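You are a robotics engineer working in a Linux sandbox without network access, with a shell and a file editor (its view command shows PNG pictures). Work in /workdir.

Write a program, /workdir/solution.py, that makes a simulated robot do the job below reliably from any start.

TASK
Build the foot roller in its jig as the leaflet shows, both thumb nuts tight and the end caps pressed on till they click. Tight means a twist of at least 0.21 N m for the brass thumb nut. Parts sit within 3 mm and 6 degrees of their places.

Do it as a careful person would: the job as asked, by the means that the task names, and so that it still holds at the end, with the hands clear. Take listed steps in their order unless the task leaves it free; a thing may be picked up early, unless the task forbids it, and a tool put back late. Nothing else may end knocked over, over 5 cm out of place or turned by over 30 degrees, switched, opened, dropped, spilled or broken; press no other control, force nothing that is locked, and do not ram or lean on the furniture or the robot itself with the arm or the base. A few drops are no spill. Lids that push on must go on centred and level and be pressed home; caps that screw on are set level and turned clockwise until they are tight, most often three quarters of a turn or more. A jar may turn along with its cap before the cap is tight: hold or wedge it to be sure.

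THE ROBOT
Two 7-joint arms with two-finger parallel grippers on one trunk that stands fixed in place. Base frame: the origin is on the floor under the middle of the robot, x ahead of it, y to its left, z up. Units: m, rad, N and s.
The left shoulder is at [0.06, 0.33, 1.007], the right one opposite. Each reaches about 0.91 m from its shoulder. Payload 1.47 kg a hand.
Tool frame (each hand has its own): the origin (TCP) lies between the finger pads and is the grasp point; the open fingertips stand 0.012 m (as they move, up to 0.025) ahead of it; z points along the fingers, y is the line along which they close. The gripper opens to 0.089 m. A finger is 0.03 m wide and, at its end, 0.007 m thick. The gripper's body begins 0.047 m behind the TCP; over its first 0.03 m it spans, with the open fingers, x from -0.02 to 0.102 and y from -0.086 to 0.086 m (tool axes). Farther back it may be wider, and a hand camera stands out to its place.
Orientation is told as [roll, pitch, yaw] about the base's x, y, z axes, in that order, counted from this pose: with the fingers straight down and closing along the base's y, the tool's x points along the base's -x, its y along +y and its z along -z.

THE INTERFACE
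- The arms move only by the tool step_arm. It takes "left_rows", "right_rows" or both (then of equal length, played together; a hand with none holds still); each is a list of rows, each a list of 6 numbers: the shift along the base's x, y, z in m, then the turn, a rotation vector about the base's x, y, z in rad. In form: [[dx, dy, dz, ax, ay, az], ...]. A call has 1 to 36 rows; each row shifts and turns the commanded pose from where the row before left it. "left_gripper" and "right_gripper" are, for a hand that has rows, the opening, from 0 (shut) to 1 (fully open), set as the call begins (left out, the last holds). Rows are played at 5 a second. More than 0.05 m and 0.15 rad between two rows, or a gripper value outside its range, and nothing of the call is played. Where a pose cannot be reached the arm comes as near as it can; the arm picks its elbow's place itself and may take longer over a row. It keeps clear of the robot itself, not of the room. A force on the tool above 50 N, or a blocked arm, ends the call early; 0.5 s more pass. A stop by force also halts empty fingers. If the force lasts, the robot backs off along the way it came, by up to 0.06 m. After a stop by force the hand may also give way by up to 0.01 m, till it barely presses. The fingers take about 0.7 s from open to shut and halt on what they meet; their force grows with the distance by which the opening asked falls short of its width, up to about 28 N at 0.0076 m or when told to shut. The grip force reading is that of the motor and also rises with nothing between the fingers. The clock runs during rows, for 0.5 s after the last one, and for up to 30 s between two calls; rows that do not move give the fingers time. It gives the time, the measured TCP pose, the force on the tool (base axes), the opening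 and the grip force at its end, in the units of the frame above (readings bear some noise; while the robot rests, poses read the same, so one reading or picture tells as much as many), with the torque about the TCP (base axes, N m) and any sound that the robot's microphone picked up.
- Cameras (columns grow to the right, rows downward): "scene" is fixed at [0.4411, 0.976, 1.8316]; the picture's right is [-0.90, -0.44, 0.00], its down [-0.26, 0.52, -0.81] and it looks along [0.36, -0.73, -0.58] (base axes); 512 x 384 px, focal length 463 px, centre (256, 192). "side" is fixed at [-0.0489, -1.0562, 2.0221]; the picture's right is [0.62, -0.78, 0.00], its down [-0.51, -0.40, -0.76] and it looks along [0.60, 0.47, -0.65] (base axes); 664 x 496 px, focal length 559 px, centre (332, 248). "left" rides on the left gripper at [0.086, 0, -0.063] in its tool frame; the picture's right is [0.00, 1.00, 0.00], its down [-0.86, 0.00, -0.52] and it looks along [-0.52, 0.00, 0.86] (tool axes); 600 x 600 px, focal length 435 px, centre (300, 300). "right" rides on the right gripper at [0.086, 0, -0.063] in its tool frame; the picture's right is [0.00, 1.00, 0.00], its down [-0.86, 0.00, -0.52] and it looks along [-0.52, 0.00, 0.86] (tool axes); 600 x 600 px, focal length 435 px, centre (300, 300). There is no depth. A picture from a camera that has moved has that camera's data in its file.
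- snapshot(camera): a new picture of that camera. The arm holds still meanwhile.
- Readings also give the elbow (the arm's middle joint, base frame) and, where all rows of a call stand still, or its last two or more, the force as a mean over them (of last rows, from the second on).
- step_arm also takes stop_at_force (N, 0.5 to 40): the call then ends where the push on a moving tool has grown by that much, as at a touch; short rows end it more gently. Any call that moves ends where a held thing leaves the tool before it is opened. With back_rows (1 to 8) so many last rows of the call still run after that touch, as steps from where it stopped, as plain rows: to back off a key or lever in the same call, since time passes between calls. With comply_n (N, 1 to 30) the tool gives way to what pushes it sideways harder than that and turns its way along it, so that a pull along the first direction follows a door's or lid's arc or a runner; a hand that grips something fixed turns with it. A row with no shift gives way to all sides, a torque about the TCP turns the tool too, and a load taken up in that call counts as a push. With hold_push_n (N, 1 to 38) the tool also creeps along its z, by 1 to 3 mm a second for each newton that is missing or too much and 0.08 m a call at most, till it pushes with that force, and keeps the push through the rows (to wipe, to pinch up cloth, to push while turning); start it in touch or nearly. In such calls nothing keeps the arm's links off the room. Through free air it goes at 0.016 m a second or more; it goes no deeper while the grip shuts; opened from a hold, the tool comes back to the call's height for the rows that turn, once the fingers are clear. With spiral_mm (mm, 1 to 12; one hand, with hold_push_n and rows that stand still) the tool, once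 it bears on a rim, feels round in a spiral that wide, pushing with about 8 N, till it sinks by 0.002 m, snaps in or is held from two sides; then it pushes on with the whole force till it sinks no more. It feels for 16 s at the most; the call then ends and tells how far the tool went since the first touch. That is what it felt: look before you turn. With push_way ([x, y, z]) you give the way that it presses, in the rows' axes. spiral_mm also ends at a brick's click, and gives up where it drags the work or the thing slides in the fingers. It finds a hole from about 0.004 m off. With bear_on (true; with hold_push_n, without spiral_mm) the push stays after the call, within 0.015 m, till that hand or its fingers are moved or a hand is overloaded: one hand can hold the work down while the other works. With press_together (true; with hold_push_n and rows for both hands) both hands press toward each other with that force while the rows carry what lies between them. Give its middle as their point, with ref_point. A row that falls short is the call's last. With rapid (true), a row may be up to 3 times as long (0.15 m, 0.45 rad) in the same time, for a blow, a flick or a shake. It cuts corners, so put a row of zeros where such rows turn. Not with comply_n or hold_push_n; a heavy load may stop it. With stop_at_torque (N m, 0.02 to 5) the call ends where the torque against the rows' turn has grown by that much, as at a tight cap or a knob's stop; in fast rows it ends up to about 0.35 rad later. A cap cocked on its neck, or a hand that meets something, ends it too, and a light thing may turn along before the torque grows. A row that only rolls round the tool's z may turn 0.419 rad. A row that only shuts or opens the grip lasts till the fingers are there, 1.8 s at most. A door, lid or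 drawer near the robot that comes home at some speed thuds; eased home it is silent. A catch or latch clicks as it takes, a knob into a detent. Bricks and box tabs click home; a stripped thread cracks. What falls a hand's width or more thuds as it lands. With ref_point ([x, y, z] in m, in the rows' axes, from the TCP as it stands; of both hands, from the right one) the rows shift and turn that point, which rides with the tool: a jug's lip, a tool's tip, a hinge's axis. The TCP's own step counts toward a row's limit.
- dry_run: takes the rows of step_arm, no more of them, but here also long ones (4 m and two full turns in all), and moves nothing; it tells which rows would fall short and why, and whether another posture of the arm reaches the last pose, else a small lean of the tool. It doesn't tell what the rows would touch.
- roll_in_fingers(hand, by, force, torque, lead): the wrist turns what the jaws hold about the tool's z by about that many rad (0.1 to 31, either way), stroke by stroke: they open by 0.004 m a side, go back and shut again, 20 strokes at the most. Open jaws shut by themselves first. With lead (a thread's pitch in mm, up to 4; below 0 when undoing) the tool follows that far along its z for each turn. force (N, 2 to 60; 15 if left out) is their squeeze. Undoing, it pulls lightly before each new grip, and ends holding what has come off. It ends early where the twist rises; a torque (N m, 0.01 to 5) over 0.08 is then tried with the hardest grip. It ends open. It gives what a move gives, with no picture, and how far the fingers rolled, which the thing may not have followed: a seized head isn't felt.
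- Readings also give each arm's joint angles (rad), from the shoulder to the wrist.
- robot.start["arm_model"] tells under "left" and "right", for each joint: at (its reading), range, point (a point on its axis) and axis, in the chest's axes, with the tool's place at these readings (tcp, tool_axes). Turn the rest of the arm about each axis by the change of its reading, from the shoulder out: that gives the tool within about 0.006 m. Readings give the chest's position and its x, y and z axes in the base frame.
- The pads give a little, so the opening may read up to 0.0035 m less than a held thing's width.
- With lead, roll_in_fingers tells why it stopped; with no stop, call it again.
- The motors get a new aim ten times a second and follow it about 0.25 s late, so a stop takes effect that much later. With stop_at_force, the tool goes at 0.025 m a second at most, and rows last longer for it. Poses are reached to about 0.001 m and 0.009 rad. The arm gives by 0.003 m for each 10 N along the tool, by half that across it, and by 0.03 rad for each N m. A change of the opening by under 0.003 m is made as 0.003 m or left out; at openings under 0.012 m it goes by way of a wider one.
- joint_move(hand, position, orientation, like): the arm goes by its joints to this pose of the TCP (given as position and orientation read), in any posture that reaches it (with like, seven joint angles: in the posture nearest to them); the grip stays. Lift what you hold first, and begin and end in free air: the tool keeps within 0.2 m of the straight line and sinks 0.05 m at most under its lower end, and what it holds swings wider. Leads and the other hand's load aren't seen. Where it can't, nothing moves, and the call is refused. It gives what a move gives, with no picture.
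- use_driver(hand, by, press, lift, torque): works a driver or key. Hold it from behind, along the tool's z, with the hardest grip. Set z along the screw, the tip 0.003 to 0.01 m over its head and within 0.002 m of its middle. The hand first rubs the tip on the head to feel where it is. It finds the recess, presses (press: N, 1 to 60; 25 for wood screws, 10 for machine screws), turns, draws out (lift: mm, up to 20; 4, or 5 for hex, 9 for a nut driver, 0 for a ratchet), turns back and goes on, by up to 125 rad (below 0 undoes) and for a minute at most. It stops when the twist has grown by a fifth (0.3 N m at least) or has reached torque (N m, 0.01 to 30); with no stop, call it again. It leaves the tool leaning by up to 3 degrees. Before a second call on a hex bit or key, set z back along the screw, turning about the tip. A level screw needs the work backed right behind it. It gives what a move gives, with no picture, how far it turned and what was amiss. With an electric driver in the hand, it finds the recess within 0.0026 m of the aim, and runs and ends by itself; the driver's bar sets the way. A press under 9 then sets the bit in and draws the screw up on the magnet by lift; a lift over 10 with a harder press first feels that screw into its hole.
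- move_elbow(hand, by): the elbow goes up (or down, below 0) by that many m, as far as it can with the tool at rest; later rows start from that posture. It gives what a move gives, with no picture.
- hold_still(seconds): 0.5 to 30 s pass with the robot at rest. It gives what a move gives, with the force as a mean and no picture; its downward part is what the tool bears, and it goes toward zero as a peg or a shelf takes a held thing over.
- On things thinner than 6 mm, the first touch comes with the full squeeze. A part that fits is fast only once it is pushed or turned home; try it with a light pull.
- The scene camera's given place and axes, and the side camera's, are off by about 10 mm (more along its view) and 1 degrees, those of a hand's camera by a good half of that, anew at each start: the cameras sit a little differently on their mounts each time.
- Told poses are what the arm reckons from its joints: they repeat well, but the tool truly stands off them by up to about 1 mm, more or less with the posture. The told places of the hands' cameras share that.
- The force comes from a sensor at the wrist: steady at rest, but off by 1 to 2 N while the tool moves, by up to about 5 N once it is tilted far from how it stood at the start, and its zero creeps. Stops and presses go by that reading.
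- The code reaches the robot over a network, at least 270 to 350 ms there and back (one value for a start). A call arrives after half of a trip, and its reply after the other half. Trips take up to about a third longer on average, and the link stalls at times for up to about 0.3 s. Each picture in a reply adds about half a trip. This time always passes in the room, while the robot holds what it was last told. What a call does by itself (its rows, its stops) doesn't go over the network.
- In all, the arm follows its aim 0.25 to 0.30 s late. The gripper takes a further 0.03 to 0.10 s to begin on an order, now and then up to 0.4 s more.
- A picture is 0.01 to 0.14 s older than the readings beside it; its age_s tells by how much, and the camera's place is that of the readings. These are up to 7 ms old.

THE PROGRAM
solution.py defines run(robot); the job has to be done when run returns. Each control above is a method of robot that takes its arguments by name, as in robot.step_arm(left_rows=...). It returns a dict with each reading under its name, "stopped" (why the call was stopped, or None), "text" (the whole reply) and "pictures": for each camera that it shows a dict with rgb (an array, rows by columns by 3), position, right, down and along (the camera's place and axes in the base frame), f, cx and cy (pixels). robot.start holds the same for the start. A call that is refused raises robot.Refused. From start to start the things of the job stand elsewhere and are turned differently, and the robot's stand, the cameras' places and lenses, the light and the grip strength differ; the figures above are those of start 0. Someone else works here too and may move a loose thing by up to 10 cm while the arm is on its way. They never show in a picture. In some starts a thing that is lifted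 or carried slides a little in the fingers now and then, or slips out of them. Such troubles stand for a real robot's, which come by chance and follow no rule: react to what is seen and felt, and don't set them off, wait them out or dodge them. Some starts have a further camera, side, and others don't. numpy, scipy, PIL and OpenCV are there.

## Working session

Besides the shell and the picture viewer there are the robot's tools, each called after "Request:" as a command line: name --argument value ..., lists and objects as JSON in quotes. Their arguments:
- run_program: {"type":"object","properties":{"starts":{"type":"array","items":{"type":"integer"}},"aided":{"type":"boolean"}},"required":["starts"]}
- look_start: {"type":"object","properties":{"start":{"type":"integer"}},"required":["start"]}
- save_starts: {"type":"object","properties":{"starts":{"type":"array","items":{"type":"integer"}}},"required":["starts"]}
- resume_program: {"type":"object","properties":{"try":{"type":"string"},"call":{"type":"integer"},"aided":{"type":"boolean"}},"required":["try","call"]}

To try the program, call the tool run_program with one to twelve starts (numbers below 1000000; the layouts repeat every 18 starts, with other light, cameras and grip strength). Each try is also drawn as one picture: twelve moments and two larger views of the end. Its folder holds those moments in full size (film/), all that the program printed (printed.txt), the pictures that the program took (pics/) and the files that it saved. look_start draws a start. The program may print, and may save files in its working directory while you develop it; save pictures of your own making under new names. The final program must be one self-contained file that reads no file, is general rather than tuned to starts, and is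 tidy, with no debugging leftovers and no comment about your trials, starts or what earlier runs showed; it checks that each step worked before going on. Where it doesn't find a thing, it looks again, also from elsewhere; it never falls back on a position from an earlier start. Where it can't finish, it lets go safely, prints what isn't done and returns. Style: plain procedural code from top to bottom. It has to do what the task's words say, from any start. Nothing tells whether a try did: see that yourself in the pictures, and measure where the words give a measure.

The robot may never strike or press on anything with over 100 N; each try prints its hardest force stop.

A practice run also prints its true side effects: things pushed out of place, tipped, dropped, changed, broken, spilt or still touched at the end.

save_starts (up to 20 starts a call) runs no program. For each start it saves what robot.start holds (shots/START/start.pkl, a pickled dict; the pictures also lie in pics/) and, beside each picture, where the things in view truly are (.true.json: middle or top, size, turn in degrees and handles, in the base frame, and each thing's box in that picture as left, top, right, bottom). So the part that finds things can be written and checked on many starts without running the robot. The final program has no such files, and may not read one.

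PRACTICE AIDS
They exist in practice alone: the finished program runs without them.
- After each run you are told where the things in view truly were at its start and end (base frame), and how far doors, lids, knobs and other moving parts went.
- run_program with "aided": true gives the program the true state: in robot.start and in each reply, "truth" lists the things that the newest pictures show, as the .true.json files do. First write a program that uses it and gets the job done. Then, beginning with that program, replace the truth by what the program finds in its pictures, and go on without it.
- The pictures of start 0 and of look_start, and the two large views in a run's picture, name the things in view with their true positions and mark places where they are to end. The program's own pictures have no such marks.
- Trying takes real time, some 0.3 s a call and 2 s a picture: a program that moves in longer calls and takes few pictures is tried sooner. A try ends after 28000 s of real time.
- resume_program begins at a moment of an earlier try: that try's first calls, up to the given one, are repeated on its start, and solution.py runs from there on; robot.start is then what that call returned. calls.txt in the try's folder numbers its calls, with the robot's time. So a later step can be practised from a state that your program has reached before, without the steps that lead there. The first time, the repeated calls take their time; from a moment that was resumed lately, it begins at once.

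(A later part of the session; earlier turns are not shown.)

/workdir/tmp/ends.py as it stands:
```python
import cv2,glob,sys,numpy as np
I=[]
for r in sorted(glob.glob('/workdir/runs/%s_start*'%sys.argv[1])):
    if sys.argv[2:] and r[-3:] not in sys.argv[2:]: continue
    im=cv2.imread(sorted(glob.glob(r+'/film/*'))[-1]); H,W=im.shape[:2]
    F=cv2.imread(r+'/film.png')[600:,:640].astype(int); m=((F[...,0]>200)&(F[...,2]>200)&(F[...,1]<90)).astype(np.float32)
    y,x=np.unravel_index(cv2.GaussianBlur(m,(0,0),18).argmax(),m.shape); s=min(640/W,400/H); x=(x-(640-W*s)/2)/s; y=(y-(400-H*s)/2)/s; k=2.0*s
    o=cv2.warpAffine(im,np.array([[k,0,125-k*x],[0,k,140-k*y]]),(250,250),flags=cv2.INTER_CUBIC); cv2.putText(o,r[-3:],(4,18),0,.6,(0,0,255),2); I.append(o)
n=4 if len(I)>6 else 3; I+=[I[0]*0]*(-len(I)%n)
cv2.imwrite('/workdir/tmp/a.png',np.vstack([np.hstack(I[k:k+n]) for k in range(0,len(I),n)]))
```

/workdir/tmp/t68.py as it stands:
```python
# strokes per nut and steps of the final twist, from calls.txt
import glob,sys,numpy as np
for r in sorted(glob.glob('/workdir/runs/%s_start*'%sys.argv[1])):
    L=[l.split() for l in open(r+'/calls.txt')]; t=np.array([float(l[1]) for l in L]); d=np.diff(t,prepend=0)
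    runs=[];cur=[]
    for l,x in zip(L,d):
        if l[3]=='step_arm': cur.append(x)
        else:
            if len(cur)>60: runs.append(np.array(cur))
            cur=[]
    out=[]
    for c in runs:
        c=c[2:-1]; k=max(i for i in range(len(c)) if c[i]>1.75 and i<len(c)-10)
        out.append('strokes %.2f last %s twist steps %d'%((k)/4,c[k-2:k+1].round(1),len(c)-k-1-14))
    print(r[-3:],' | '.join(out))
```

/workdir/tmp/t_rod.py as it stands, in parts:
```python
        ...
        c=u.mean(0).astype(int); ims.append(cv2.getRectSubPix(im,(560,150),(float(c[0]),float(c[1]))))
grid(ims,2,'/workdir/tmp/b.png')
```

Request:
run_program --starts '[195,200,201,202,203,204,205,206,207,208,209,210]'

```text
start 195: the program ran to its end; ended at 1542 s after 781 calls; force stops 0; side effects: none; picture: runs/038_start195/film.png
truly, at the start (base frame, m): ribbed roller middle [0.652, 0.361, 0.768], turned -90.0 degrees; studded roller middle [0.746, 0.29, 0.768], turned -12.0 degrees; studded roller middle [0.678, -0.391, 0.768], turned -90.0 degrees; ribbed roller middle [0.652, 0.148, 0.768], turned -90.0 degrees; studded roller middle [0.678, -0.249, 0.768], turned -90.0 degrees; jade roller middle [0.662, 0.294, 0.768], turned -19.0 degrees; jade roller middle [0.715, 0.209, 0.768], turned 167.0 degrees; studded roller middle [0.678, -0.462, 0.768], turned -90.0 degrees; ribbed roller middle [0.728, 0.361, 0.768], turned -90.0 degrees; studded roller middle [0.678, -0.32, 0.768], turned -90.0 degrees; studded roller middle [0.652, 0.219, 0.768], turned -90.0 degrees; ribbed roller middle [0.728, 0.148, 0.768], turned -90.0 degrees; side bar middle [0.774, -0.331, 0.757], turned 104.0 degrees; brass thumb nut middle [0.608, -0.249,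 0.758], turned 90.0 degrees; black end cap middle [0.608, -0.391, 0.757], turned 90.0 degrees; brass thumb nut middle [0.608, -0.32, 0.758], turned 90.0 degrees
truly, at the end (base frame, m): ribbed roller middle [0.73, -0.119, 0.863], turned -152.0 degrees; studded roller middle [0.73, -0.027, 0.863], turned -55.0 degrees; studded roller middle [0.73, -0.12, 0.825], turned -64.0 degrees; ribbed roller middle [0.729, -0.12, 0.787], turned -78.0 degrees; studded roller middle [0.729, -0.027, 0.787], turned -85.0 degrees; jade roller middle [0.73, -0.073, 0.825], turned -22.0 degrees; jade roller middle [0.73, -0.027, 0.825], turned 123.0 degrees; studded roller middle [0.73, -0.073, 0.863], turned -9.0 degrees; ribbed roller middle [0.73, 0.018, 0.863], turned -139.0 degrees; studded roller middle [0.73, -0.073, 0.787], turned -78.0 degrees; studded roller middle [0.73, 0.018, 0.825], turned -133.0 degrees; ribbed roller middle [0.73, 0.019, 0.787], turned -111.0 degrees; side bar middle [0.73, -0.05, 0.893], turned -90.0 degrees; brass thumb nut middle [0.73, 0.019, 0.91], turned 100.0 degrees; black end cap middle [0.73, -0.027, 0.909], turned 126.0 degrees; brass thumb nut middle [0.73, -0.119, 0.91], turned 97.0 degrees
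The foot roller is built.

start 200: the program ran to its end; ended at 1764 s after 888 calls; force stops 0; side effects: none; picture: runs/038_start200/film.png
truly, at the start (base frame, m): ribbed roller middle [0.505, 0.305, 0.768], turned -91.0 degrees; studded roller middle [0.565, 0.243, 0.768], turned -125.0 degrees; studded roller middle [0.528, -0.441, 0.768], turned -90.0 degrees; ribbed roller middle [0.5, 0.092, 0.768], turned -91.0 degrees; studded roller middle [0.528, -0.299, 0.768], turned -90.0 degrees; jade roller middle [0.503, 0.234, 0.768], turned -91.0 degrees; jade roller middle [0.595, 0.15, 0.768], turned 58.0 degrees; studded roller middle [0.523, -0.502, 0.768], turned -156.0 degrees; ribbed roller middle [0.581, 0.304, 0.768], turned -91.0 degrees; studded roller middle [0.528, -0.37, 0.768], turned -90.0 degrees; studded roller middle [0.502, 0.163, 0.768], turned -91.0 degrees; ribbed roller middle [0.576, 0.091, 0.768], turned -91.0 degrees; side bar middle [0.61, -0.405, 0.757], turned -90.0 degrees; brass thumb nut middle [0.458, -0.299, 0.758], turned 90.0 degrees; black end cap middle [0.458, -0.441, 0.757], turned 90.0 degrees; brass thumb nut middle [0.458, -0.37, 0.758], turned 90.0 degrees
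truly, at the end (base frame, m): ribbed roller middle [0.58, -0.17, 0.863], turned -121.0 degrees; studded roller middle [0.58, -0.078, 0.863], turned -172.0 degrees; studded roller middle [0.58, -0.17, 0.825], turned 4.0 degrees; ribbed roller middle [0.58, -0.17, 0.787], turned 68.0 degrees; studded roller middle [0.58, -0.077, 0.787], turned -93.0 degrees; jade roller middle [0.579, -0.123, 0.825], turned -179.0 degrees; jade roller middle [0.58, -0.078, 0.825], turned 23.0 degrees; studded roller middle [0.58, -0.123, 0.863], turned -80.0 degrees; ribbed roller middle [0.58, -0.032, 0.863], turned 172.0 degrees; studded roller middle [0.58, -0.124, 0.787], turned -68.0 degrees; studded roller middle [0.58, -0.032, 0.825], turned -93.0 degrees; ribbed roller middle [0.579, -0.032, 0.787], turned -115.0 degrees; side bar middle [0.58, -0.1, 0.893], turned -90.0 degrees; brass thumb nut middle [0.58, -0.032, 0.91], turned 92.0 degrees; black end cap middle [0.58, -0.078, 0.909], turned 138.0 degrees; brass thumb nut middle [0.58, -0.17, 0.91], turned 101.0 degrees
The foot roller is built.

start 201: the program ran to its end; ended at 1591 s after 782 calls; force stops 0; side effects: none; picture: runs/038_start201/film.png
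truly, at the start (base frame, m): ribbed roller middle [0.592, 0.27, 0.768], turned -88.0 degrees; studded roller middle [0.673, 0.119, 0.768], turned 32.0 degrees; studded roller middle [0.628, -0.491, 0.768], turned -90.0 degrees; ribbed roller middle [0.6, 0.057, 0.768], turned -88.0 degrees; studded roller middle [0.628, -0.349, 0.768], turned -90.0 degrees; jade roller middle [0.531, 0.194, 0.759], turned -108.0 degrees; jade roller middle [0.745, 0.132, 0.759], turned 151.0 degrees; studded roller middle [0.628, -0.562, 0.768], turned -90.0 degrees; ribbed roller middle [0.665, 0.203, 0.768], turned 42.0 degrees; studded roller middle [0.628, -0.42, 0.768], turned -90.0 degrees; studded roller middle [0.597, 0.128, 0.768], turned -88.0 degrees; ribbed roller middle [0.691, 0.048, 0.768], turned 136.0 degrees; side bar middle [0.702, -0.564, 0.757], turned -82.0 degrees; brass thumb nut middle [0.558, -0.349, 0.758], turned 90.0 degrees; black end cap middle [0.558, -0.491, 0.757], turned 90.0 degrees; brass thumb nut middle [0.558, -0.42, 0.758], turned 90.0 degrees
truly, at the end (base frame, m): ribbed roller middle [0.679, -0.219, 0.863], turned -123.0 degrees; studded roller middle [0.679, -0.081, 0.825], turned 52.0 degrees; studded roller middle [0.679, -0.219, 0.825], turned -11.0 degrees; ribbed roller middle [0.68, -0.219, 0.787], turned -91.0 degrees; studded roller middle [0.68, -0.127, 0.787], turned -53.0 degrees; jade roller middle [0.679, -0.173, 0.825], turned 106.0 degrees; jade roller middle [0.68, -0.126, 0.825], turned 114.0 degrees; studded roller middle [0.679, -0.173, 0.863], turned -14.0 degrees; ribbed roller middle [0.679, -0.08, 0.863], turned -9.0 degrees; studded roller middle [0.68, -0.172, 0.787], turned -10.0 degrees; studded roller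 middle [0.68, -0.127, 0.863], turned -134.0 degrees; ribbed roller middle [0.68, -0.081, 0.787], turned 152.0 degrees; side bar middle [0.68, -0.149, 0.893], turned -90.0 degrees; brass thumb nut middle [0.68, -0.081, 0.91], turned 111.0 degrees; black end cap middle [0.68, -0.127, 0.909], turned 119.0 degrees; brass thumb nut middle [0.68, -0.219, 0.91], turned 130.0 degrees
The foot roller is built.

start 202: the program ran to its end; ended at 1609 s after 806 calls; force stops 0; side effects: none; picture: runs/038_start202/film.png
truly, at the start (base frame, m): ribbed roller middle [0.496, 0.213, 0.768], turned -90.0 degrees; studded roller middle [0.598, 0.156, 0.768], turned -170.0 degrees; studded roller middle [0.528, -0.541, 0.768], turned -90.0 degrees; ribbed roller middle [0.496, 0.0, 0.768], turned -90.0 degrees; studded roller middle [0.528, -0.399, 0.768], turned -90.0 degrees; jade roller middle [0.516, 0.142, 0.768], turned -180.0 degrees; jade roller middle [0.572, 0.071, 0.768], turned -90.0 degrees; studded roller middle [0.528, -0.612, 0.768], turned -90.0 degrees; ribbed roller middle [0.572, 0.213, 0.768], turned -90.0 degrees; studded roller middle [0.528, -0.47, 0.768], turned -90.0 degrees; studded roller middle [0.496, 0.071, 0.768], turned -90.0 degrees; ribbed roller middle [0.572, 0.0, 0.768], turned -90.0 degrees; side bar middle [0.61, -0.505, 0.757], turned -90.0 degrees; brass thumb nut middle [0.458, -0.399, 0.758], turned 90.0 degrees; black end cap middle [0.458, -0.541, 0.757], turned 90.0 degrees; brass thumb nut middle [0.458, -0.47, 0.758], turned 90.0 degrees
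truly, at the end (base frame, m): ribbed roller middle [0.58, -0.269, 0.863], turned -129.0 degrees; studded roller middle [0.58, -0.177, 0.863], turned 145.0 degrees; studded roller middle [0.58, -0.269, 0.825], turned -74.0 degrees; ribbed roller middle [0.58, -0.269, 0.787], turned 157.0 degrees; studded roller middle [0.58, -0.177, 0.787], turned -65.0 degrees; jade roller middle [0.58, -0.223, 0.825], turned 152.0 degrees; jade roller middle [0.579, -0.177, 0.825], turned -136.0 degrees; studded roller middle [0.58, -0.223, 0.863], turned -13.0 degrees; ribbed roller middle [0.58, -0.131, 0.863], turned -102.0 degrees; studded roller middle [0.579, -0.223, 0.787], turned 34.0 degrees; studded roller middle [0.58, -0.131, 0.825], turned -137.0 degrees; ribbed roller middle [0.579, -0.131, 0.787], turned -119.0 degrees; side bar middle [0.58, -0.2, 0.893], turned -90.0 degrees; brass thumb nut middle [0.58, -0.131, 0.91], turned 105.0 degrees; brass thumb nut middle [0.58, -0.269, 0.91], turned 125.0 degrees; side bar board middle [0.54, -0.505, 0.744], turned -90.0 degrees
The foot roller is built.

start 203: the program ran to its end; ended at 1540 s after 788 calls; force stops 0; side effects: none; picture: runs/038_start203/film.png
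truly, at the start (base frame, m): ribbed roller middle [0.662, 0.411, 0.768], turned -93.0 degrees; studded roller middle [0.786, 0.285, 0.763], turned 98.0 degrees; studded roller middle [0.678, -0.351, 0.768], turned -21.0 degrees; ribbed roller middle [0.649, 0.198, 0.768], turned -93.0 degrees; studded roller middle [0.678, -0.199, 0.768], turned -90.0 degrees; jade roller middle [0.658, 0.34, 0.768], turned -93.0 degrees; jade roller middle [0.729, 0.264, 0.768], turned -93.0 degrees; studded roller middle [0.66, -0.444, 0.768], turned 174.0 degrees; ribbed roller middle [0.749, 0.35, 0.768], turned 132.0 degrees; studded roller middle [0.678, -0.27, 0.768], turned -90.0 degrees; studded roller middle [0.653, 0.269, 0.768], turned -93.0 degrees; ribbed roller middle [0.725, 0.193, 0.768], turned -93.0 degrees; side bar middle [0.76, -0.305, 0.757], turned -90.0 degrees; brass thumb nut middle [0.608, -0.199, 0.758], turned 90.0 degrees; black end cap middle [0.608, -0.341, 0.757], turned 90.0 degrees; brass thumb nut middle [0.608, -0.27, 0.758], turned 90.0 degrees
truly, at the end (base frame, m): ribbed roller middle [0.729, -0.069, 0.863], turned -159.0 degrees; studded roller middle [0.73, 0.023, 0.863], turned 27.0 degrees; studded roller middle [0.729, -0.069, 0.825], turned 41.0 degrees; ribbed roller middle [0.729, -0.069, 0.787], turned -159.0 degrees; studded roller middle [0.73, 0.022, 0.787], turned -76.0 degrees; jade roller middle [0.73, -0.023, 0.825], turned -168.0 degrees; jade roller middle [0.731, 0.023, 0.825], turned -156.0 degrees; studded roller middle [0.73, -0.023, 0.863], turned -113.0 degrees; ribbed roller middle [0.73, 0.069, 0.863], turned 120.0 degrees; studded roller middle [0.73, -0.024, 0.787], turned -32.0 degrees; studded roller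 middle [0.73, 0.069, 0.825], turned -128.0 degrees; ribbed roller middle [0.73, 0.068, 0.787], turned -105.0 degrees; side bar middle [0.73, 0.0, 0.893], turned -90.0 degrees; brass thumb nut middle [0.73, 0.069, 0.91], turned 99.0 degrees; black end cap middle [0.73, 0.023, 0.909], turned 123.0 degrees; brass thumb nut middle [0.73, -0.069, 0.91], turned 81.0 degrees
The foot roller is built.

start 204: the program ran to its end; ended at 1749 s after 873 calls; force stops 0; side effects: none; picture: runs/038_start204/film.png
truly, at the start (base frame, m): ribbed roller middle [0.589, 0.353, 0.768], turned -102.0 degrees; studded roller middle [0.674, 0.339, 0.768], turned -89.0 degrees; studded roller middle [0.628, -0.341, 0.768], turned -90.0 degrees; ribbed roller middle [0.6, 0.196, 0.768], turned -89.0 degrees; studded roller middle [0.628, -0.199, 0.768], turned -90.0 degrees; jade roller middle [0.676, 0.398, 0.768], turned 20.0 degrees; jade roller middle [0.675, 0.268, 0.768], turned -89.0 degrees; studded roller middle [0.681, -0.434, 0.768], turned -93.0 degrees; ribbed roller middle [0.732, 0.302, 0.759], turned 87.0 degrees; studded roller middle [0.628, -0.27, 0.768], turned -90.0 degrees; studded roller middle [0.599, 0.267, 0.768], turned -89.0 degrees; ribbed roller middle [0.702, 0.199, 0.768], turned -3.0 degrees; side bar middle [0.72, -0.279, 0.757], turned -78.0 degrees; brass thumb nut middle [0.558, -0.199, 0.758], turned 90.0 degrees; black end cap middle [0.558, -0.341, 0.757], turned 90.0 degrees; brass thumb nut middle [0.558, -0.27, 0.758], turned 90.0 degrees
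truly, at the end (base frame, m): ribbed roller middle [0.681, -0.069, 0.863], turned -153.0 degrees; studded roller middle [0.681, 0.023, 0.863], turned -143.0 degrees; studded roller middle [0.68, -0.069, 0.825], turned -20.0 degrees; ribbed roller middle [0.681, -0.069, 0.787], turned -136.0 degrees; studded roller middle [0.681, 0.023, 0.787], turned -55.0 degrees; jade roller middle [0.68, -0.023, 0.825], turned -101.0 degrees; jade roller middle [0.682, 0.023, 0.825], turned 26.0 degrees; studded roller middle [0.68, -0.023, 0.863], turned -7.0 degrees; ribbed roller middle [0.681, 0.068, 0.863], turned 23.0 degrees; studded roller middle [0.681, -0.024, 0.787], turned -50.0 degrees; studded roller middle [0.68, 0.068, 0.825], turned -135.0 degrees; ribbed roller middle [0.681, 0.068, 0.787], turned -62.0 degrees; side bar middle [0.681, 0.0, 0.893], turned -90.0 degrees; brass thumb nut middle [0.681, 0.069, 0.91], turned -3.0 degrees; black end cap middle [0.681, 0.023, 0.909], turned 120.0 degrees; brass thumb nut middle [0.681, -0.069, 0.91], turned 109.0 degrees
The foot roller is built.

start 205: the program ran to its end; ended at 1723 s after 852 calls; force stops 0; side effects: none; picture: runs/038_start205/film.png
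truly, at the start (base frame, m): ribbed roller middle [0.553, 0.303, 0.768], turned -92.0 degrees; studded roller middle [0.627, 0.23, 0.768], turned -92.0 degrees; studded roller middle [0.578, -0.441, 0.768], turned -90.0 degrees; ribbed roller middle [0.546, 0.09, 0.768], turned -92.0 degrees; studded roller middle [0.578, -0.299, 0.768], turned -90.0 degrees; jade roller middle [0.551, 0.232, 0.768], turned -92.0 degrees; jade roller middle [0.728, 0.168, 0.759], turned -107.0 degrees; studded roller middle [0.562, -0.503, 0.768], turned 13.0 degrees; ribbed roller middle [0.629, 0.301, 0.768], turned -92.0 degrees; studded roller middle [0.578, -0.37, 0.768], turned -90.0 degrees; studded roller middle [0.548, 0.161, 0.768], turned -92.0 degrees; ribbed roller middle [0.622, 0.088, 0.768], turned -92.0 degrees; side bar middle [0.66, -0.405, 0.757], turned -90.0 degrees; brass thumb nut middle [0.508, -0.299, 0.758], turned 90.0 degrees; black end cap middle [0.508, -0.441, 0.757], turned 90.0 degrees; brass thumb nut middle [0.508, -0.37, 0.758], turned 90.0 degrees
truly, at the end (base frame, m): ribbed roller middle [0.63, -0.169, 0.863], turned -120.0 degrees; studded roller middle [0.631, -0.078, 0.863], turned -147.0 degrees; studded roller middle [0.63, -0.169, 0.825], turned -65.0 degrees; ribbed roller middle [0.63, -0.169, 0.787], turned -100.0 degrees; studded roller middle [0.631, -0.078, 0.787], turned -66.0 degrees; jade roller middle [0.63, -0.123, 0.825], turned -122.0 degrees; jade roller middle [0.631, -0.077, 0.825], turned -164.0 degrees; studded roller middle [0.63, -0.123, 0.863], turned 102.0 degrees; ribbed roller middle [0.63, -0.032, 0.863], turned -177.0 degrees; studded roller middle [0.631, -0.123, 0.787], turned -62.0 degrees; studded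 roller middle [0.63, -0.031, 0.825], turned -107.0 degrees; ribbed roller middle [0.631, -0.031, 0.787], turned -76.0 degrees; side bar middle [0.631, -0.101, 0.893], turned -90.0 degrees; brass thumb nut middle [0.631, -0.031, 0.91], turned 98.0 degrees; black end cap middle [0.63, -0.077, 0.909], turned 139.0 degrees; brass thumb nut middle [0.63, -0.169, 0.91], turned -39.0 degrees
The foot roller is built.

start 206: the program ran to its end; ended at 1775 s after 912 calls; force stops 0; side effects: none; picture: runs/038_start206/film.png
truly, at the start (base frame, m): ribbed roller middle [0.652, 0.307, 0.768], turned -92.0 degrees; studded roller middle [0.806, 0.206, 0.759], turned 79.0 degrees; studded roller middle [0.678, -0.441, 0.768], turned -90.0 degrees; ribbed roller middle [0.645, 0.094, 0.768], turned -92.0 degrees; studded roller middle [0.678, -0.299, 0.768], turned -90.0 degrees; jade roller middle [0.65, 0.236, 0.768], turned -92.0 degrees; jade roller middle [0.723, 0.163, 0.768], turned -92.0 degrees; studded roller middle [0.672, -0.585, 0.759], turned -7.0 degrees; ribbed roller middle [0.728, 0.305, 0.768], turned -92.0 degrees; studded roller middle [0.678, -0.37, 0.768], turned -90.0 degrees; studded roller middle [0.647, 0.165, 0.768], turned -92.0 degrees; ribbed roller middle [0.743, 0.085, 0.768], turned -128.0 degrees; side bar middle [0.76, -0.405, 0.757], turned -90.0 degrees; brass thumb nut middle [0.608, -0.299, 0.758], turned 90.0 degrees; black end cap middle [0.608, -0.441, 0.757], turned 90.0 degrees; brass thumb nut middle [0.608, -0.37, 0.758], turned 90.0 degrees
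truly, at the end (base frame, m): ribbed roller middle [0.73, -0.169, 0.863], turned 87.0 degrees; studded roller middle [0.729, -0.123, 0.863], turned -48.0 degrees; studded roller middle [0.73, -0.168, 0.825], turned -8.0 degrees; ribbed roller middle [0.73, -0.169, 0.787], turned -39.0 degrees; studded roller middle [0.73, -0.077, 0.787], turned -68.0 degrees; jade roller middle [0.729, -0.123, 0.825], turned -81.0 degrees; jade roller middle [0.73, -0.076, 0.825], turned -136.0 degrees; studded roller middle [0.73, -0.076, 0.863], turned -91.0 degrees; ribbed roller middle [0.73, -0.031, 0.863], turned -156.0 degrees; studded roller middle [0.73, -0.123, 0.787], turned -50.0 degrees; studded roller middle [0.73, -0.031, 0.825], turned -108.0 degrees; ribbed roller middle [0.73, -0.03, 0.787], turned -97.0 degrees; side bar middle [0.73, -0.099, 0.893], turned -90.0 degrees; brass thumb nut middle [0.73, -0.031, 0.91], turned 139.0 degrees; brass thumb nut middle [0.73, -0.169, 0.91], turned 90.0 degrees
The foot roller is built.

start 207: the program ran to its end; ended at 1604 s after 813 calls; force stops 0; side effects: none; picture: runs/038_start207/film.png
truly, at the start (base frame, m): ribbed roller middle [0.575, 0.202, 0.768], turned -123.0 degrees; studded roller middle [0.682, 0.209, 0.768], turned 22.0 degrees; studded roller middle [0.628, -0.541, 0.768], turned -90.0 degrees; ribbed roller middle [0.602, -0.002, 0.768], turned -90.0 degrees; studded roller middle [0.628, -0.399, 0.768], turned -90.0 degrees; jade roller middle [0.602, 0.14, 0.768], turned -90.0 degrees; jade roller middle [0.678, 0.069, 0.768], turned -90.0 degrees; studded roller middle [0.612, -0.629, 0.768], turned 175.0 degrees; ribbed roller middle [0.743, 0.081, 0.759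], turned -93.0 degrees; studded roller middle [0.628, -0.47, 0.768], turned -90.0 degrees; studded roller middle [0.602, 0.069, 0.768], turned -90.0 degrees; ribbed roller middle [0.706, -0.013, 0.768], turned 54.0 degrees; side bar middle [0.71, -0.505, 0.757], turned -90.0 degrees; brass thumb nut middle [0.558, -0.399, 0.758], turned 90.0 degrees; black end cap middle [0.558, -0.541, 0.757], turned 90.0 degrees; brass thumb nut middle [0.558, -0.47, 0.758], turned 90.0 degrees
truly, at the end (base frame, m): ribbed roller middle [0.68, -0.27, 0.863], turned 149.0 degrees; studded roller middle [0.681, -0.178, 0.863], turned -25.0 degrees; studded roller middle [0.68, -0.27, 0.825], turned -169.0 degrees; ribbed roller middle [0.68, -0.269, 0.787], turned 171.0 degrees; studded roller middle [0.681, -0.178, 0.787], turned -65.0 degrees; jade roller middle [0.68, -0.224, 0.825], turned -117.0 degrees; jade roller middle [0.681, -0.177, 0.825], turned -75.0 degrees; studded roller middle [0.68, -0.224, 0.863], turned -89.0 degrees; ribbed roller middle [0.68, -0.132, 0.863], turned -87.0 degrees; studded roller middle [0.681, -0.224, 0.787], turned 32.0 degrees; studded roller middle [0.68, -0.131, 0.825], turned -89.0 degrees; ribbed roller middle [0.681, -0.131, 0.787], turned 85.0 degrees; side bar middle [0.68, -0.201, 0.893], turned -90.0 degrees; brass thumb nut middle [0.681, -0.132, 0.91], turned 96.0 degrees; brass thumb nut middle [0.68, -0.27, 0.91], turned 87.0 degrees; side bar board middle [0.64, -0.505, 0.744], turned -90.0 degrees
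The foot roller is built.

start 208: the program ran to its end; ended at 1694 s after 844 calls; force stops 0; side effects: none; picture: runs/038_start208/film.png
truly, at the start (base frame, m): ribbed roller middle [0.615, 0.411, 0.768], turned -96.0 degrees; studded roller middle [0.684, 0.333, 0.768], turned -96.0 degrees; studded roller middle [0.625, -0.329, 0.768], turned 60.0 degrees; ribbed roller middle [0.595, 0.199, 0.768], turned -96.0 degrees; studded roller middle [0.628, -0.199, 0.768], turned -90.0 degrees; jade roller middle [0.618, 0.352, 0.768], turned 97.0 degrees; jade roller middle [0.748, 0.254, 0.759], turned -74.0 degrees; studded roller middle [0.614, -0.401, 0.768], turned 176.0 degrees; ribbed roller middle [0.703, 0.414, 0.768], turned 26.0 degrees; studded roller middle [0.628, -0.27, 0.768], turned -90.0 degrees; studded roller middle [0.602, 0.27, 0.768], turned -96.0 degrees; ribbed roller middle [0.671, 0.192, 0.768], turned -96.0 degrees; side bar middle [0.71, -0.305, 0.757], turned -90.0 degrees; brass thumb nut middle [0.558, -0.199, 0.758], turned 90.0 degrees; black end cap middle [0.558, -0.341, 0.757], turned 90.0 degrees; brass thumb nut middle [0.558, -0.27, 0.758], turned 90.0 degrees
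truly, at the end (base frame, m): ribbed roller middle [0.679, -0.069, 0.863], turned -149.0 degrees; studded roller middle [0.679, 0.023, 0.863], turned -151.0 degrees; studded roller middle [0.679, -0.069, 0.825], turned 138.0 degrees; ribbed roller middle [0.679, -0.069, 0.787], turned -82.0 degrees; studded roller middle [0.68, 0.023, 0.787], turned -90.0 degrees; jade roller middle [0.679, -0.023, 0.825], turned 96.0 degrees; jade roller middle [0.68, 0.023, 0.825], turned 35.0 degrees; studded roller middle [0.679, -0.023, 0.863], turned -121.0 degrees; ribbed roller middle [0.68, 0.069, 0.863], turned -56.0 degrees; studded roller middle [0.68, -0.023, 0.787], turned -38.0 degrees; studded roller middle [0.68, 0.069, 0.825], turned -109.0 degrees; ribbed roller middle [0.68, 0.069, 0.787], turned -126.0 degrees; side bar middle [0.68, 0.001, 0.893], turned -90.0 degrees; brass thumb nut middle [0.68, 0.069, 0.91], turned 88.0 degrees; black end cap middle [0.68, 0.023, 0.909], turned 123.0 degrees; brass thumb nut middle [0.68, -0.069, 0.91], turned 95.0 degrees
The foot roller is built.

start 209: the program ran to its end; ended at 1642 s after 859 calls; force stops 0; side effects: none; picture: runs/038_start209/film.png
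truly, at the start (base frame, m): ribbed roller middle [0.602, 0.211, 0.768], turned -90.0 degrees; studded roller middle [0.678, 0.14, 0.768], turned -90.0 degrees; studded roller middle [0.642, -0.554, 0.768], turned 176.0 degrees; ribbed roller middle [0.602, -0.002, 0.768], turned -90.0 degrees; studded roller middle [0.628, -0.399, 0.768], turned -90.0 degrees; jade roller middle [0.602, 0.14, 0.768], turned -90.0 degrees; jade roller middle [0.678, 0.069, 0.768], turned -90.0 degrees; studded roller middle [0.628, -0.612, 0.768], turned -90.0 degrees; ribbed roller middle [0.734, 0.219, 0.763], turned 100.0 degrees; studded roller middle [0.628, -0.47, 0.768], turned -90.0 degrees; studded roller middle [0.602, 0.069, 0.768], turned -90.0 degrees; ribbed roller middle [0.697, -0.009, 0.768], turned -123.0 degrees; side bar middle [0.71, -0.505, 0.757], turned -90.0 degrees; brass thumb nut middle [0.558, -0.399, 0.758], turned 90.0 degrees; black end cap middle [0.558, -0.541, 0.757], turned 90.0 degrees; brass thumb nut middle [0.558, -0.47, 0.758], turned 90.0 degrees
truly, at the end (base frame, m): ribbed roller middle [0.68, -0.132, 0.863], turned -102.0 degrees; studded roller middle [0.679, -0.177, 0.863], turned -58.0 degrees; studded roller middle [0.68, -0.27, 0.825], turned 112.0 degrees; ribbed roller middle [0.68, -0.27, 0.787], turned -47.0 degrees; studded roller middle [0.68, -0.178, 0.787], turned -21.0 degrees; jade roller middle [0.68, -0.224, 0.825], turned -77.0 degrees; jade roller middle [0.679, -0.178, 0.825], turned -92.0 degrees; studded roller middle [0.68, -0.223, 0.863], turned -9.0 degrees; ribbed roller middle [0.68, -0.269, 0.863], turned -10.0 degrees; studded roller middle [0.68, -0.223, 0.787], turned -6.0 degrees; studded roller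 middle [0.68, -0.131, 0.825], turned -61.0 degrees; ribbed roller middle [0.68, -0.131, 0.787], turned -98.0 degrees; side bar middle [0.681, -0.201, 0.893], turned -90.0 degrees; brass thumb nut middle [0.68, -0.131, 0.91], turned 92.0 degrees; black end cap middle [0.68, -0.177, 0.909], turned 128.0 degrees; brass thumb nut middle [0.68, -0.269, 0.91], turned 99.0 degrees
The foot roller is built.

start 210: the program ran to its end; ended at 1708 s after 913 calls; force stops 0; side effects: none; picture: runs/038_start210/film.png
truly, at the start (base frame, m): ribbed roller middle [0.746, 0.253, 0.759], turned -117.0 degrees; studded roller middle [0.67, 0.278, 0.768], turned -91.0 degrees; studded roller middle [0.628, -0.391, 0.768], turned -90.0 degrees; ribbed roller middle [0.591, 0.137, 0.768], turned -91.0 degrees; studded roller middle [0.628, -0.249, 0.768], turned -90.0 degrees; jade roller middle [0.594, 0.279, 0.768], turned -91.0 degrees; jade roller middle [0.655, 0.211, 0.768], turned 84.0 degrees; studded roller middle [0.628, -0.462, 0.768], turned -90.0 degrees; ribbed roller middle [0.573, 0.335, 0.768], turned -15.0 degrees; studded roller middle [0.628, -0.32, 0.768], turned -90.0 degrees; studded roller middle [0.733, 0.371, 0.759], turned 170.0 degrees; ribbed roller middle [0.667, 0.136, 0.768], turned -91.0 degrees; side bar middle [0.71, -0.355, 0.757], turned -90.0 degrees; brass thumb nut middle [0.558, -0.249, 0.758], turned 90.0 degrees; black end cap middle [0.558, -0.391, 0.757], turned 90.0 degrees; brass thumb nut middle [0.558, -0.32, 0.758], turned 90.0 degrees
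truly, at the end (base frame, m): ribbed roller middle [0.681, 0.019, 0.863], turned -177.0 degrees; studded roller middle [0.68, 0.019, 0.825], turned -143.0 degrees; studded roller middle [0.68, -0.119, 0.825], turned -13.0 degrees; ribbed roller middle [0.68, -0.119, 0.787], turned -116.0 degrees; studded roller middle [0.68, -0.027, 0.787], turned -65.0 degrees; jade roller middle [0.681, -0.073, 0.825], turned -114.0 degrees; jade roller middle [0.68, -0.028, 0.825], turned 42.0 degrees; studded roller middle [0.681, -0.073, 0.863], turned -10.0 degrees; ribbed roller middle [0.68, -0.12, 0.863], turned -59.0 degrees; studded roller middle [0.68, -0.074, 0.787], turned -39.0 degrees; studded roller middle [0.68, -0.027, 0.863], turned 118.0 degrees; ribbed roller middle [0.68, 0.019, 0.787], turned -89.0 degrees; side bar middle [0.681, -0.05, 0.893], turned -90.0 degrees; brass thumb nut middle [0.68, 0.019, 0.91], turned 88.0 degrees; brass thumb nut middle [0.68, -0.119, 0.91], turned 96.0 degrees
The foot roller is built.
```

```bash
cd /workdir && python tmp/ends.py 038 && python tmp/t68.py 038 && python tmp/t69.py 038; cat tmp/t69.py
```

```text
195 strokes 24.00 last [3.8 2.  3.2] twist steps 12 | strokes 25.25 last [1.3 2.5 1.9] twist steps 3
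200 strokes 24.00 last [3.2 1.3 3.1] twist steps 19 | strokes 25.00 last [3.9 1.3 3.1] twist steps 3
201 strokes 25.00 last [3.9 1.2 3.3] twist steps 3 | strokes 25.00 last [2.  1.3 1.9] twist steps 3
202 strokes 24.50 last [3.  1.2 1.8] twist steps 5 | strokes 24.50 last [3.  1.3 1.9] twist steps 5
203 strokes 24.50 last [3.2 1.2 1.9] twist steps 5 | strokes 24.00 last [3.1 1.2 3.2] twist steps 20
204 strokes 25.50 last [3.  1.5 2.1] twist steps 21 | strokes 24.50 last [3.2 1.2 2.3] twist steps 5
205 strokes 24.00 last [3.8 2.  3.2] twist steps 22 | strokes 24.00 last [3.1 1.7 3.1] twist steps 11
206 strokes 26.75 last [1.1 1.  2.1] twist steps -3 | strokes 25.00 last [2.  1.3 1.8] twist steps 6
207 strokes 25.00 last [2.1 1.4 2.1] twist steps 4 | strokes 24.50 last [3.1 1.3 2. ] twist steps 5
208 strokes 24.00 last [3.  1.3 3.1] twist steps 24 | strokes 24.00 last [3.2 1.3 3.1] twist steps 8
209 strokes 25.00 last [2.1 1.2 1.9] twist steps 7 | strokes 24.50 last [3.  1.3 1.8] twist steps 20
210 strokes 38.25 last [3.  1.3 3.2] twist steps 7 | strokes 24.00 last [3.1 1.2 3. ] twist steps 13
195 calls 781 pics 105 [ 0.683 -0.05   1.095] plate looks []
200 calls 888 pics 129 [ 0.533 -0.099  1.095] plate looks [181, 335, 370]
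201 calls 782 pics 107 [ 0.632 -0.149  1.095] plate looks []
202 calls 802 pics 110 [ 0.532 -0.195  1.095] plate looks []
203 calls 788 pics 105 [0.685 0.    1.095] plate looks []
204 calls 872 pics 124 [ 6.330e-01 -1.000e-03  1.094e+00] plate looks [72, 239]
205 calls 852 pics 114 [ 0.583 -0.099  1.094] plate looks [648]
206 calls 910 pics 130 [ 0.683 -0.101  1.095] plate looks [371, 483, 555]
207 calls 813 pics 112 [ 0.63  -0.199  1.095] plate looks [284]
208 calls 844 pics 116 [6.320e-01 1.000e-03 1.095e+00] plate looks [131, 262]
209 calls 859 pics 123 [ 0.629 -0.192  1.095] plate looks [364, 458]
210 calls 913 pics 126 [ 0.63  -0.047  1.095] plate looks [55, 463, 931]
# looks at the plate (= a part went missing) in clean runs
import sys,glob,json,numpy as np
for r in sorted(glob.glob('/workdir/runs/%s_start*'%sys.argv[1])):
    J=[(int(f.split('/')[-1].split('_')[0]),json.load(open(f))) for f in glob.glob(r+'/pics/*_right.json')]
    J=sorted([j for j in J if j[0]],key=lambda j:j[0])
    L=[l.split() for l in open(r+'/calls.txt')]
    P=np.array([j['position'] for n,j in J]); A=np.array([j['right'] for n,j in J]); n=[n for n,j in J]
    k=3
    hits=[n[i] for i in range(k+1,len(P)) if np.linalg.norm(P[i]-P[k]+[.02,0,0])<.02 and abs(A[i,0])<.02 and abs(J[i][1]['along'][2])>.995]
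    print(r[-3:],'calls',len(L),'pics',sum(l[3]=='snapshot' for l in L),P[k].round(3),'plate looks',hits)
```

View /workdir/tmp/a.png

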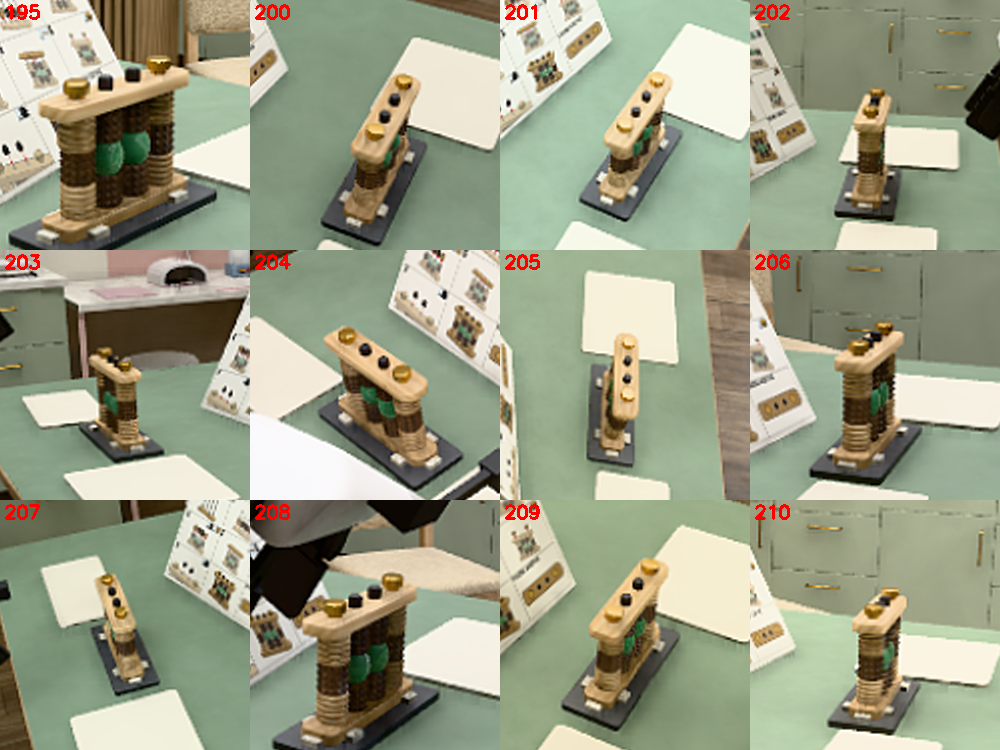

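```bash
cd /workdir && cat tmp/t68.py; ls runs/038_start210 runs/038_start210/film | head -50; head -3 runs/038_start210/calls.txt
```

```text
# strokes per nut and steps of the final twist, from calls.txt
import glob,sys,numpy as np
for r in sorted(glob.glob('/workdir/runs/%s_start*'%sys.argv[1])):
    L=[l.split() for l in open(r+'/calls.txt')]; t=np.array([float(l[1]) for l in L]); d=np.diff(t,prepend=0)
    runs=[];cur=[]
    for l,x in zip(L,d):
        if l[3]=='step_arm': cur.append(x)
        else:
            if len(cur)>60: runs.append(np.array(cur))
            cur=[]
    out=[]
    for c in runs:
        c=c[2:-1]; k=max(i for i in range(len(c)) if c[i]>1.75 and i<len(c)-10)
        out.append('strokes %.2f last %s twist steps %d'%((k)/4,c[k-2:k+1].round(1),len(c)-k-1-14))
    print(r[-3:],' | '.join(out))
runs/038_start210:
calls.txt
film
film.png
pics
printed.txt
solution.py

runs/038_start210/film:
00_0s.png
01_55s.png
02_103s.png
03_171s.png
04_265s.png
05_413s.png
06_576s.png
07_759s.png
08_935s.png
09_1151s.png
10_1419s.png
11_1708s.png
1 0.9 s step_arm
2 4.1 s joint_move
3 4.3 s snapshot
```

```bash
cd /workdir && python - <<'E'
import numpy as np
np.set_printoptions(linewidth=200)
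for r in ('206','210'):
    L=[l.split() for l in open(f'runs/038_start{r}/calls.txt')]; t=np.array([float(l[1]) for l in L]); d=np.diff(t,prepend=0)
    cur=[]
    for l,x in zip(L,d):
        if l[3]=='step_arm': cur.append((int(l[0]),x))
        else:
            if len(cur)>60:
                c=np.array(cur); print(r,'calls',c[0,0],c[-1,0]); print(' '.join('%.1f'%v for v in c[86:,1])); break
            cur=[]
E
cat tmp/ends.py; ls runs/038_start210/pics | sort -n | tail -8
```

```text
206 calls 557.0 678.0
3.0 1.3 3.0 1.3 3.2 1.2 3.0 1.2 3.2 1.3 3.0 1.3 3.0 1.4 2.1 1.2 2.6 1.0 1.1 1.1 1.0 1.1 1.0 2.1 1.0 1.1 1.0 1.0 1.3 1.0 1.0 1.1 1.0 1.0 1.1 2.2
210 calls 474.0 651.0
1.1 1.0 1.0 1.1 1.0 2.4 1.2 3.1 1.2 3.2 1.2 3.2 1.2 3.2 1.6 3.0 1.2 3.1 1.2 3.0 1.3 3.0 1.2 3.0 1.3 3.0 1.2 3.2 1.3 3.0 1.2 3.0 1.3 3.0 1.2 3.1 1.2 3.2 1.2 3.0 1.3 3.1 1.5 3.0 1.2 3.1 1.2 3.0 1.2 3.2 1.3 3.0 1.2 3.1 1.2 3.0 1.2 3.1 1.2 3.0 1.3 3.0 1.2 3.0 1.4 3.3 1.2 3.0 1.3 3.2 1.4 1.2 1.3 1.1 1.0 1.0 1.1 1.0 1.0 1.1 1.2 1.0 1.1 1.0 1.3 1.0 1.0 1.0 1.1 1.0 1.0 2.2
import cv2,glob,sys,numpy as np
I=[]
for r in sorted(glob.glob('/workdir/runs/%s_start*'%sys.argv[1])):
    if sys.argv[2:] and r[-3:] not in sys.argv[2:]: continue
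    im=cv2.imread(sorted(glob.glob(r+'/film/*'))[-1]); H,W=im.shape[:2]
    F=cv2.imread(r+'/film.png')[600:,:640].astype(int); m=((F[...,0]>200)&(F[...,2]>200)&(F[...,1]<90)).astype(np.float32)
    y,x=np.unravel_index(cv2.GaussianBlur(m,(0,0),18).argmax(),m.shape); s=min(640/W,400/H); x=(x-(640-W*s)/2)/s; y=(y-(400-H*s)/2)/s; k=2.0*s
    o=cv2.warpAffine(im,np.array([[k,0,125-k*x],[0,k,140-k*y]]),(250,250),flags=cv2.INTER_CUBIC); cv2.putText(o,r[-3:],(4,18),0,.6,(0,0,255),2); I.append(o)
n=4 if len(I)>6 else 3; I+=[I[0]*0]*(-len(I)%n)
cv2.imwrite('/workdir/tmp/a.png',np.vstack([np.hstack(I[k:k+n]) for k in range(0,len(I),n)]))
946_right.json
946_right.png
952_right.json
952_right.png
956_right.json
956_right.png
959_right.json
959_right.png
```

```bash
cd /workdir && python - <<'E'
import cv2,numpy as np,glob
L=[l.split() for l in open('runs/038_start210/calls.txt')]; t=np.array([float(l[1]) for l in L]); d=np.diff(t,prepend=0)[473:651]
print('210: swings of the first nut',(d>2.3).sum(),'-> strokes',(d>2.3).sum()/2)
I=[]
for r in ('202','203','206','210'):
    F=cv2.imread(f'runs/038_start{r}/film.png'); print(F.shape); o=F[600:,640:].copy(); cv2.putText(o,r,(4,40),0,.8,(0,0,255),2); I.append(o)
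cv2.imwrite('tmp/a.png',np.vstack([np.hstack(I[:2]),np.hstack(I[2:])]))
I=[]
for r in ('202','203','206','210'):
    r='runs/038_start'+r
    im=cv2.imread(sorted(glob.glob(r+'/film/*'))[-1]); H,W=im.shape[:2]
    F=cv2.imread(r+'/film.png')[600:,:640].astype(int); m=((F[...,0]>200)&(F[...,2]>200)&(F[...,1]<90)).astype(np.float32)
    y,x=np.unravel_index(cv2.GaussianBlur(m,(0,0),18).argmax(),m.shape); s=min(640/W,400/H); x=(x-(640-W*s)/2)/s; y=(y-(400-H*s)/2)/s; k=6.0*s
    I.append(cv2.warpAffine(im,np.array([[k,0,150-k*x],[0,k,240-k*y]]),(300,300),flags=cv2.INTER_CUBIC))
cv2.imwrite('tmp/b.png',np.hstack(I))
E
```

```text
210: swings of the first nut 50 -> strokes 25.0
(1000, 1280, 3)
(1000, 1280, 3)
(1000, 1280, 3)
(1000, 1280, 3)
```

View /workdir/tmp/a.png

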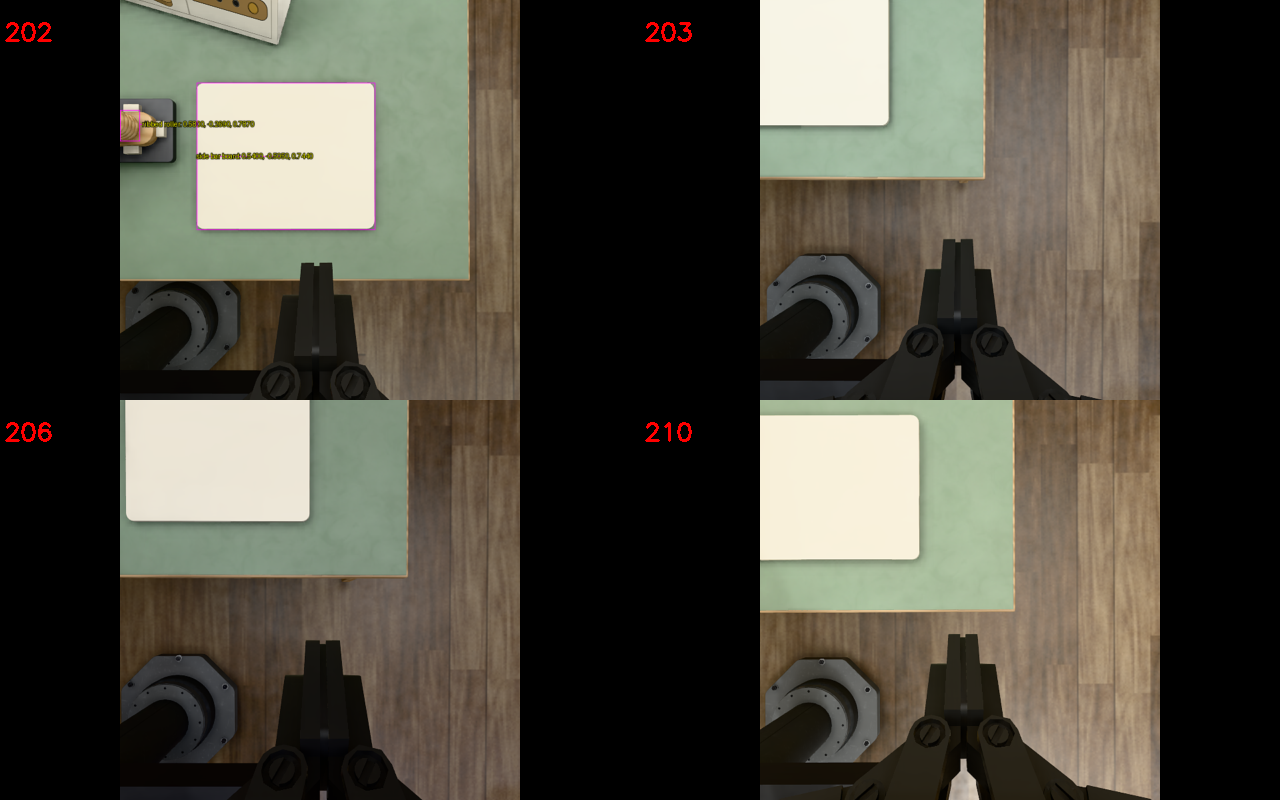

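View /workdir/tmp/b.png

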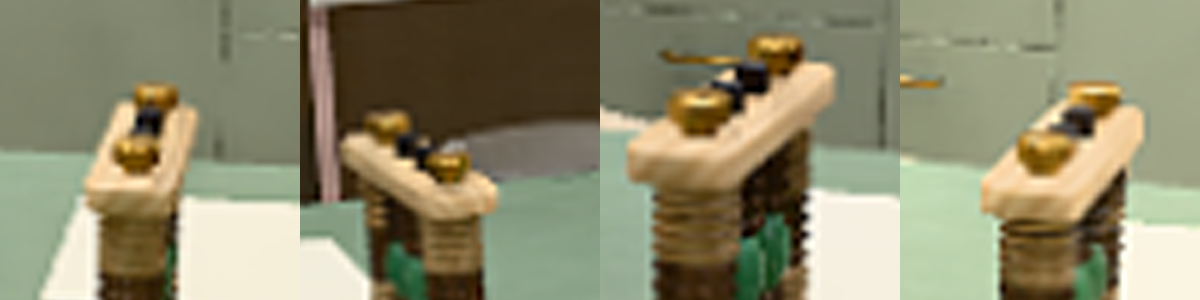

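```bash
cd /workdir && python - <<'E'
import glob,cv2,numpy as np,os
H={200:[181,335,370],204:[72,239],205:[648],206:[371,483,555],207:[284],208:[131,262],209:[364,458],210:[55,463,931]}
I=[]
for r,ns in H.items():
    F=sorted(glob.glob(f'runs/038_start{r}/pics/*.png'),key=lambda f:int(os.path.basename(f).split('_')[0]))
    N=[int(os.path.basename(f).split('_')[0]) for f in F]
    for n in ns:
        k=N.index(n)-1; o=cv2.resize(cv2.imread(F[k]),(200,200),interpolation=cv2.INTER_AREA); cv2.putText(o,f'{r}:{N[k]}',(4,18),0,.6,(0,0,255),2); I.append(o)
I+=[I[0]*0]; cv2.imwrite('tmp/a.png',np.vstack([np.hstack(I[k:k+6]) for k in (0,6,12)]))
E
```

```text
(no output)
```

View /workdir/tmp/a.png

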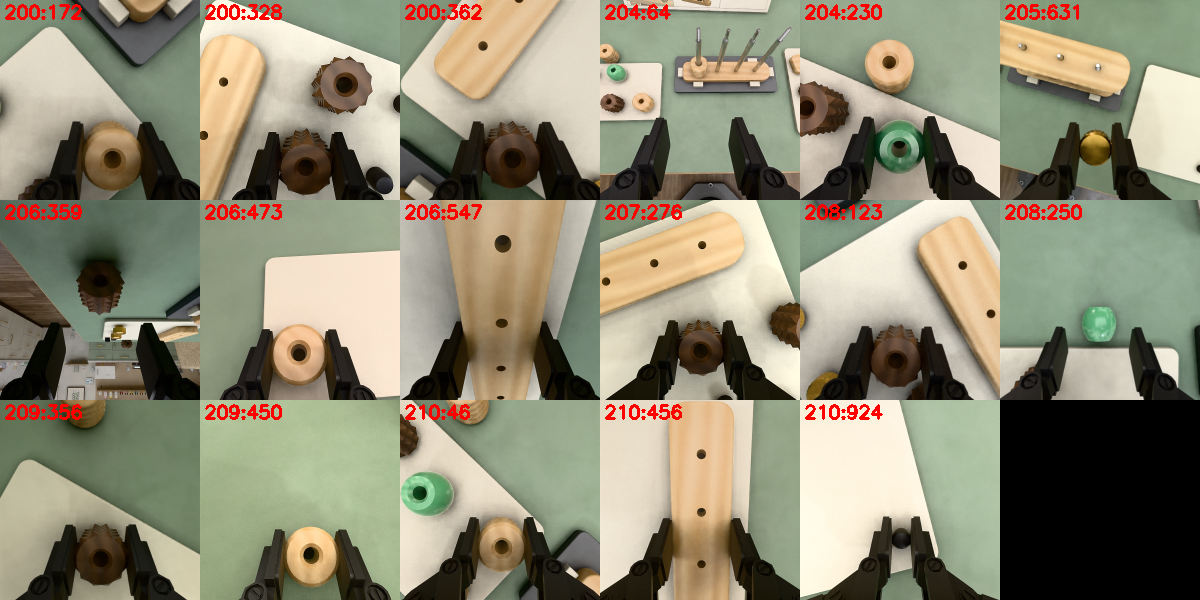

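```bash
cd /workdir; cmp solution.py tmp/sol_rev11_clean.py && echo same
```

```text
same
```

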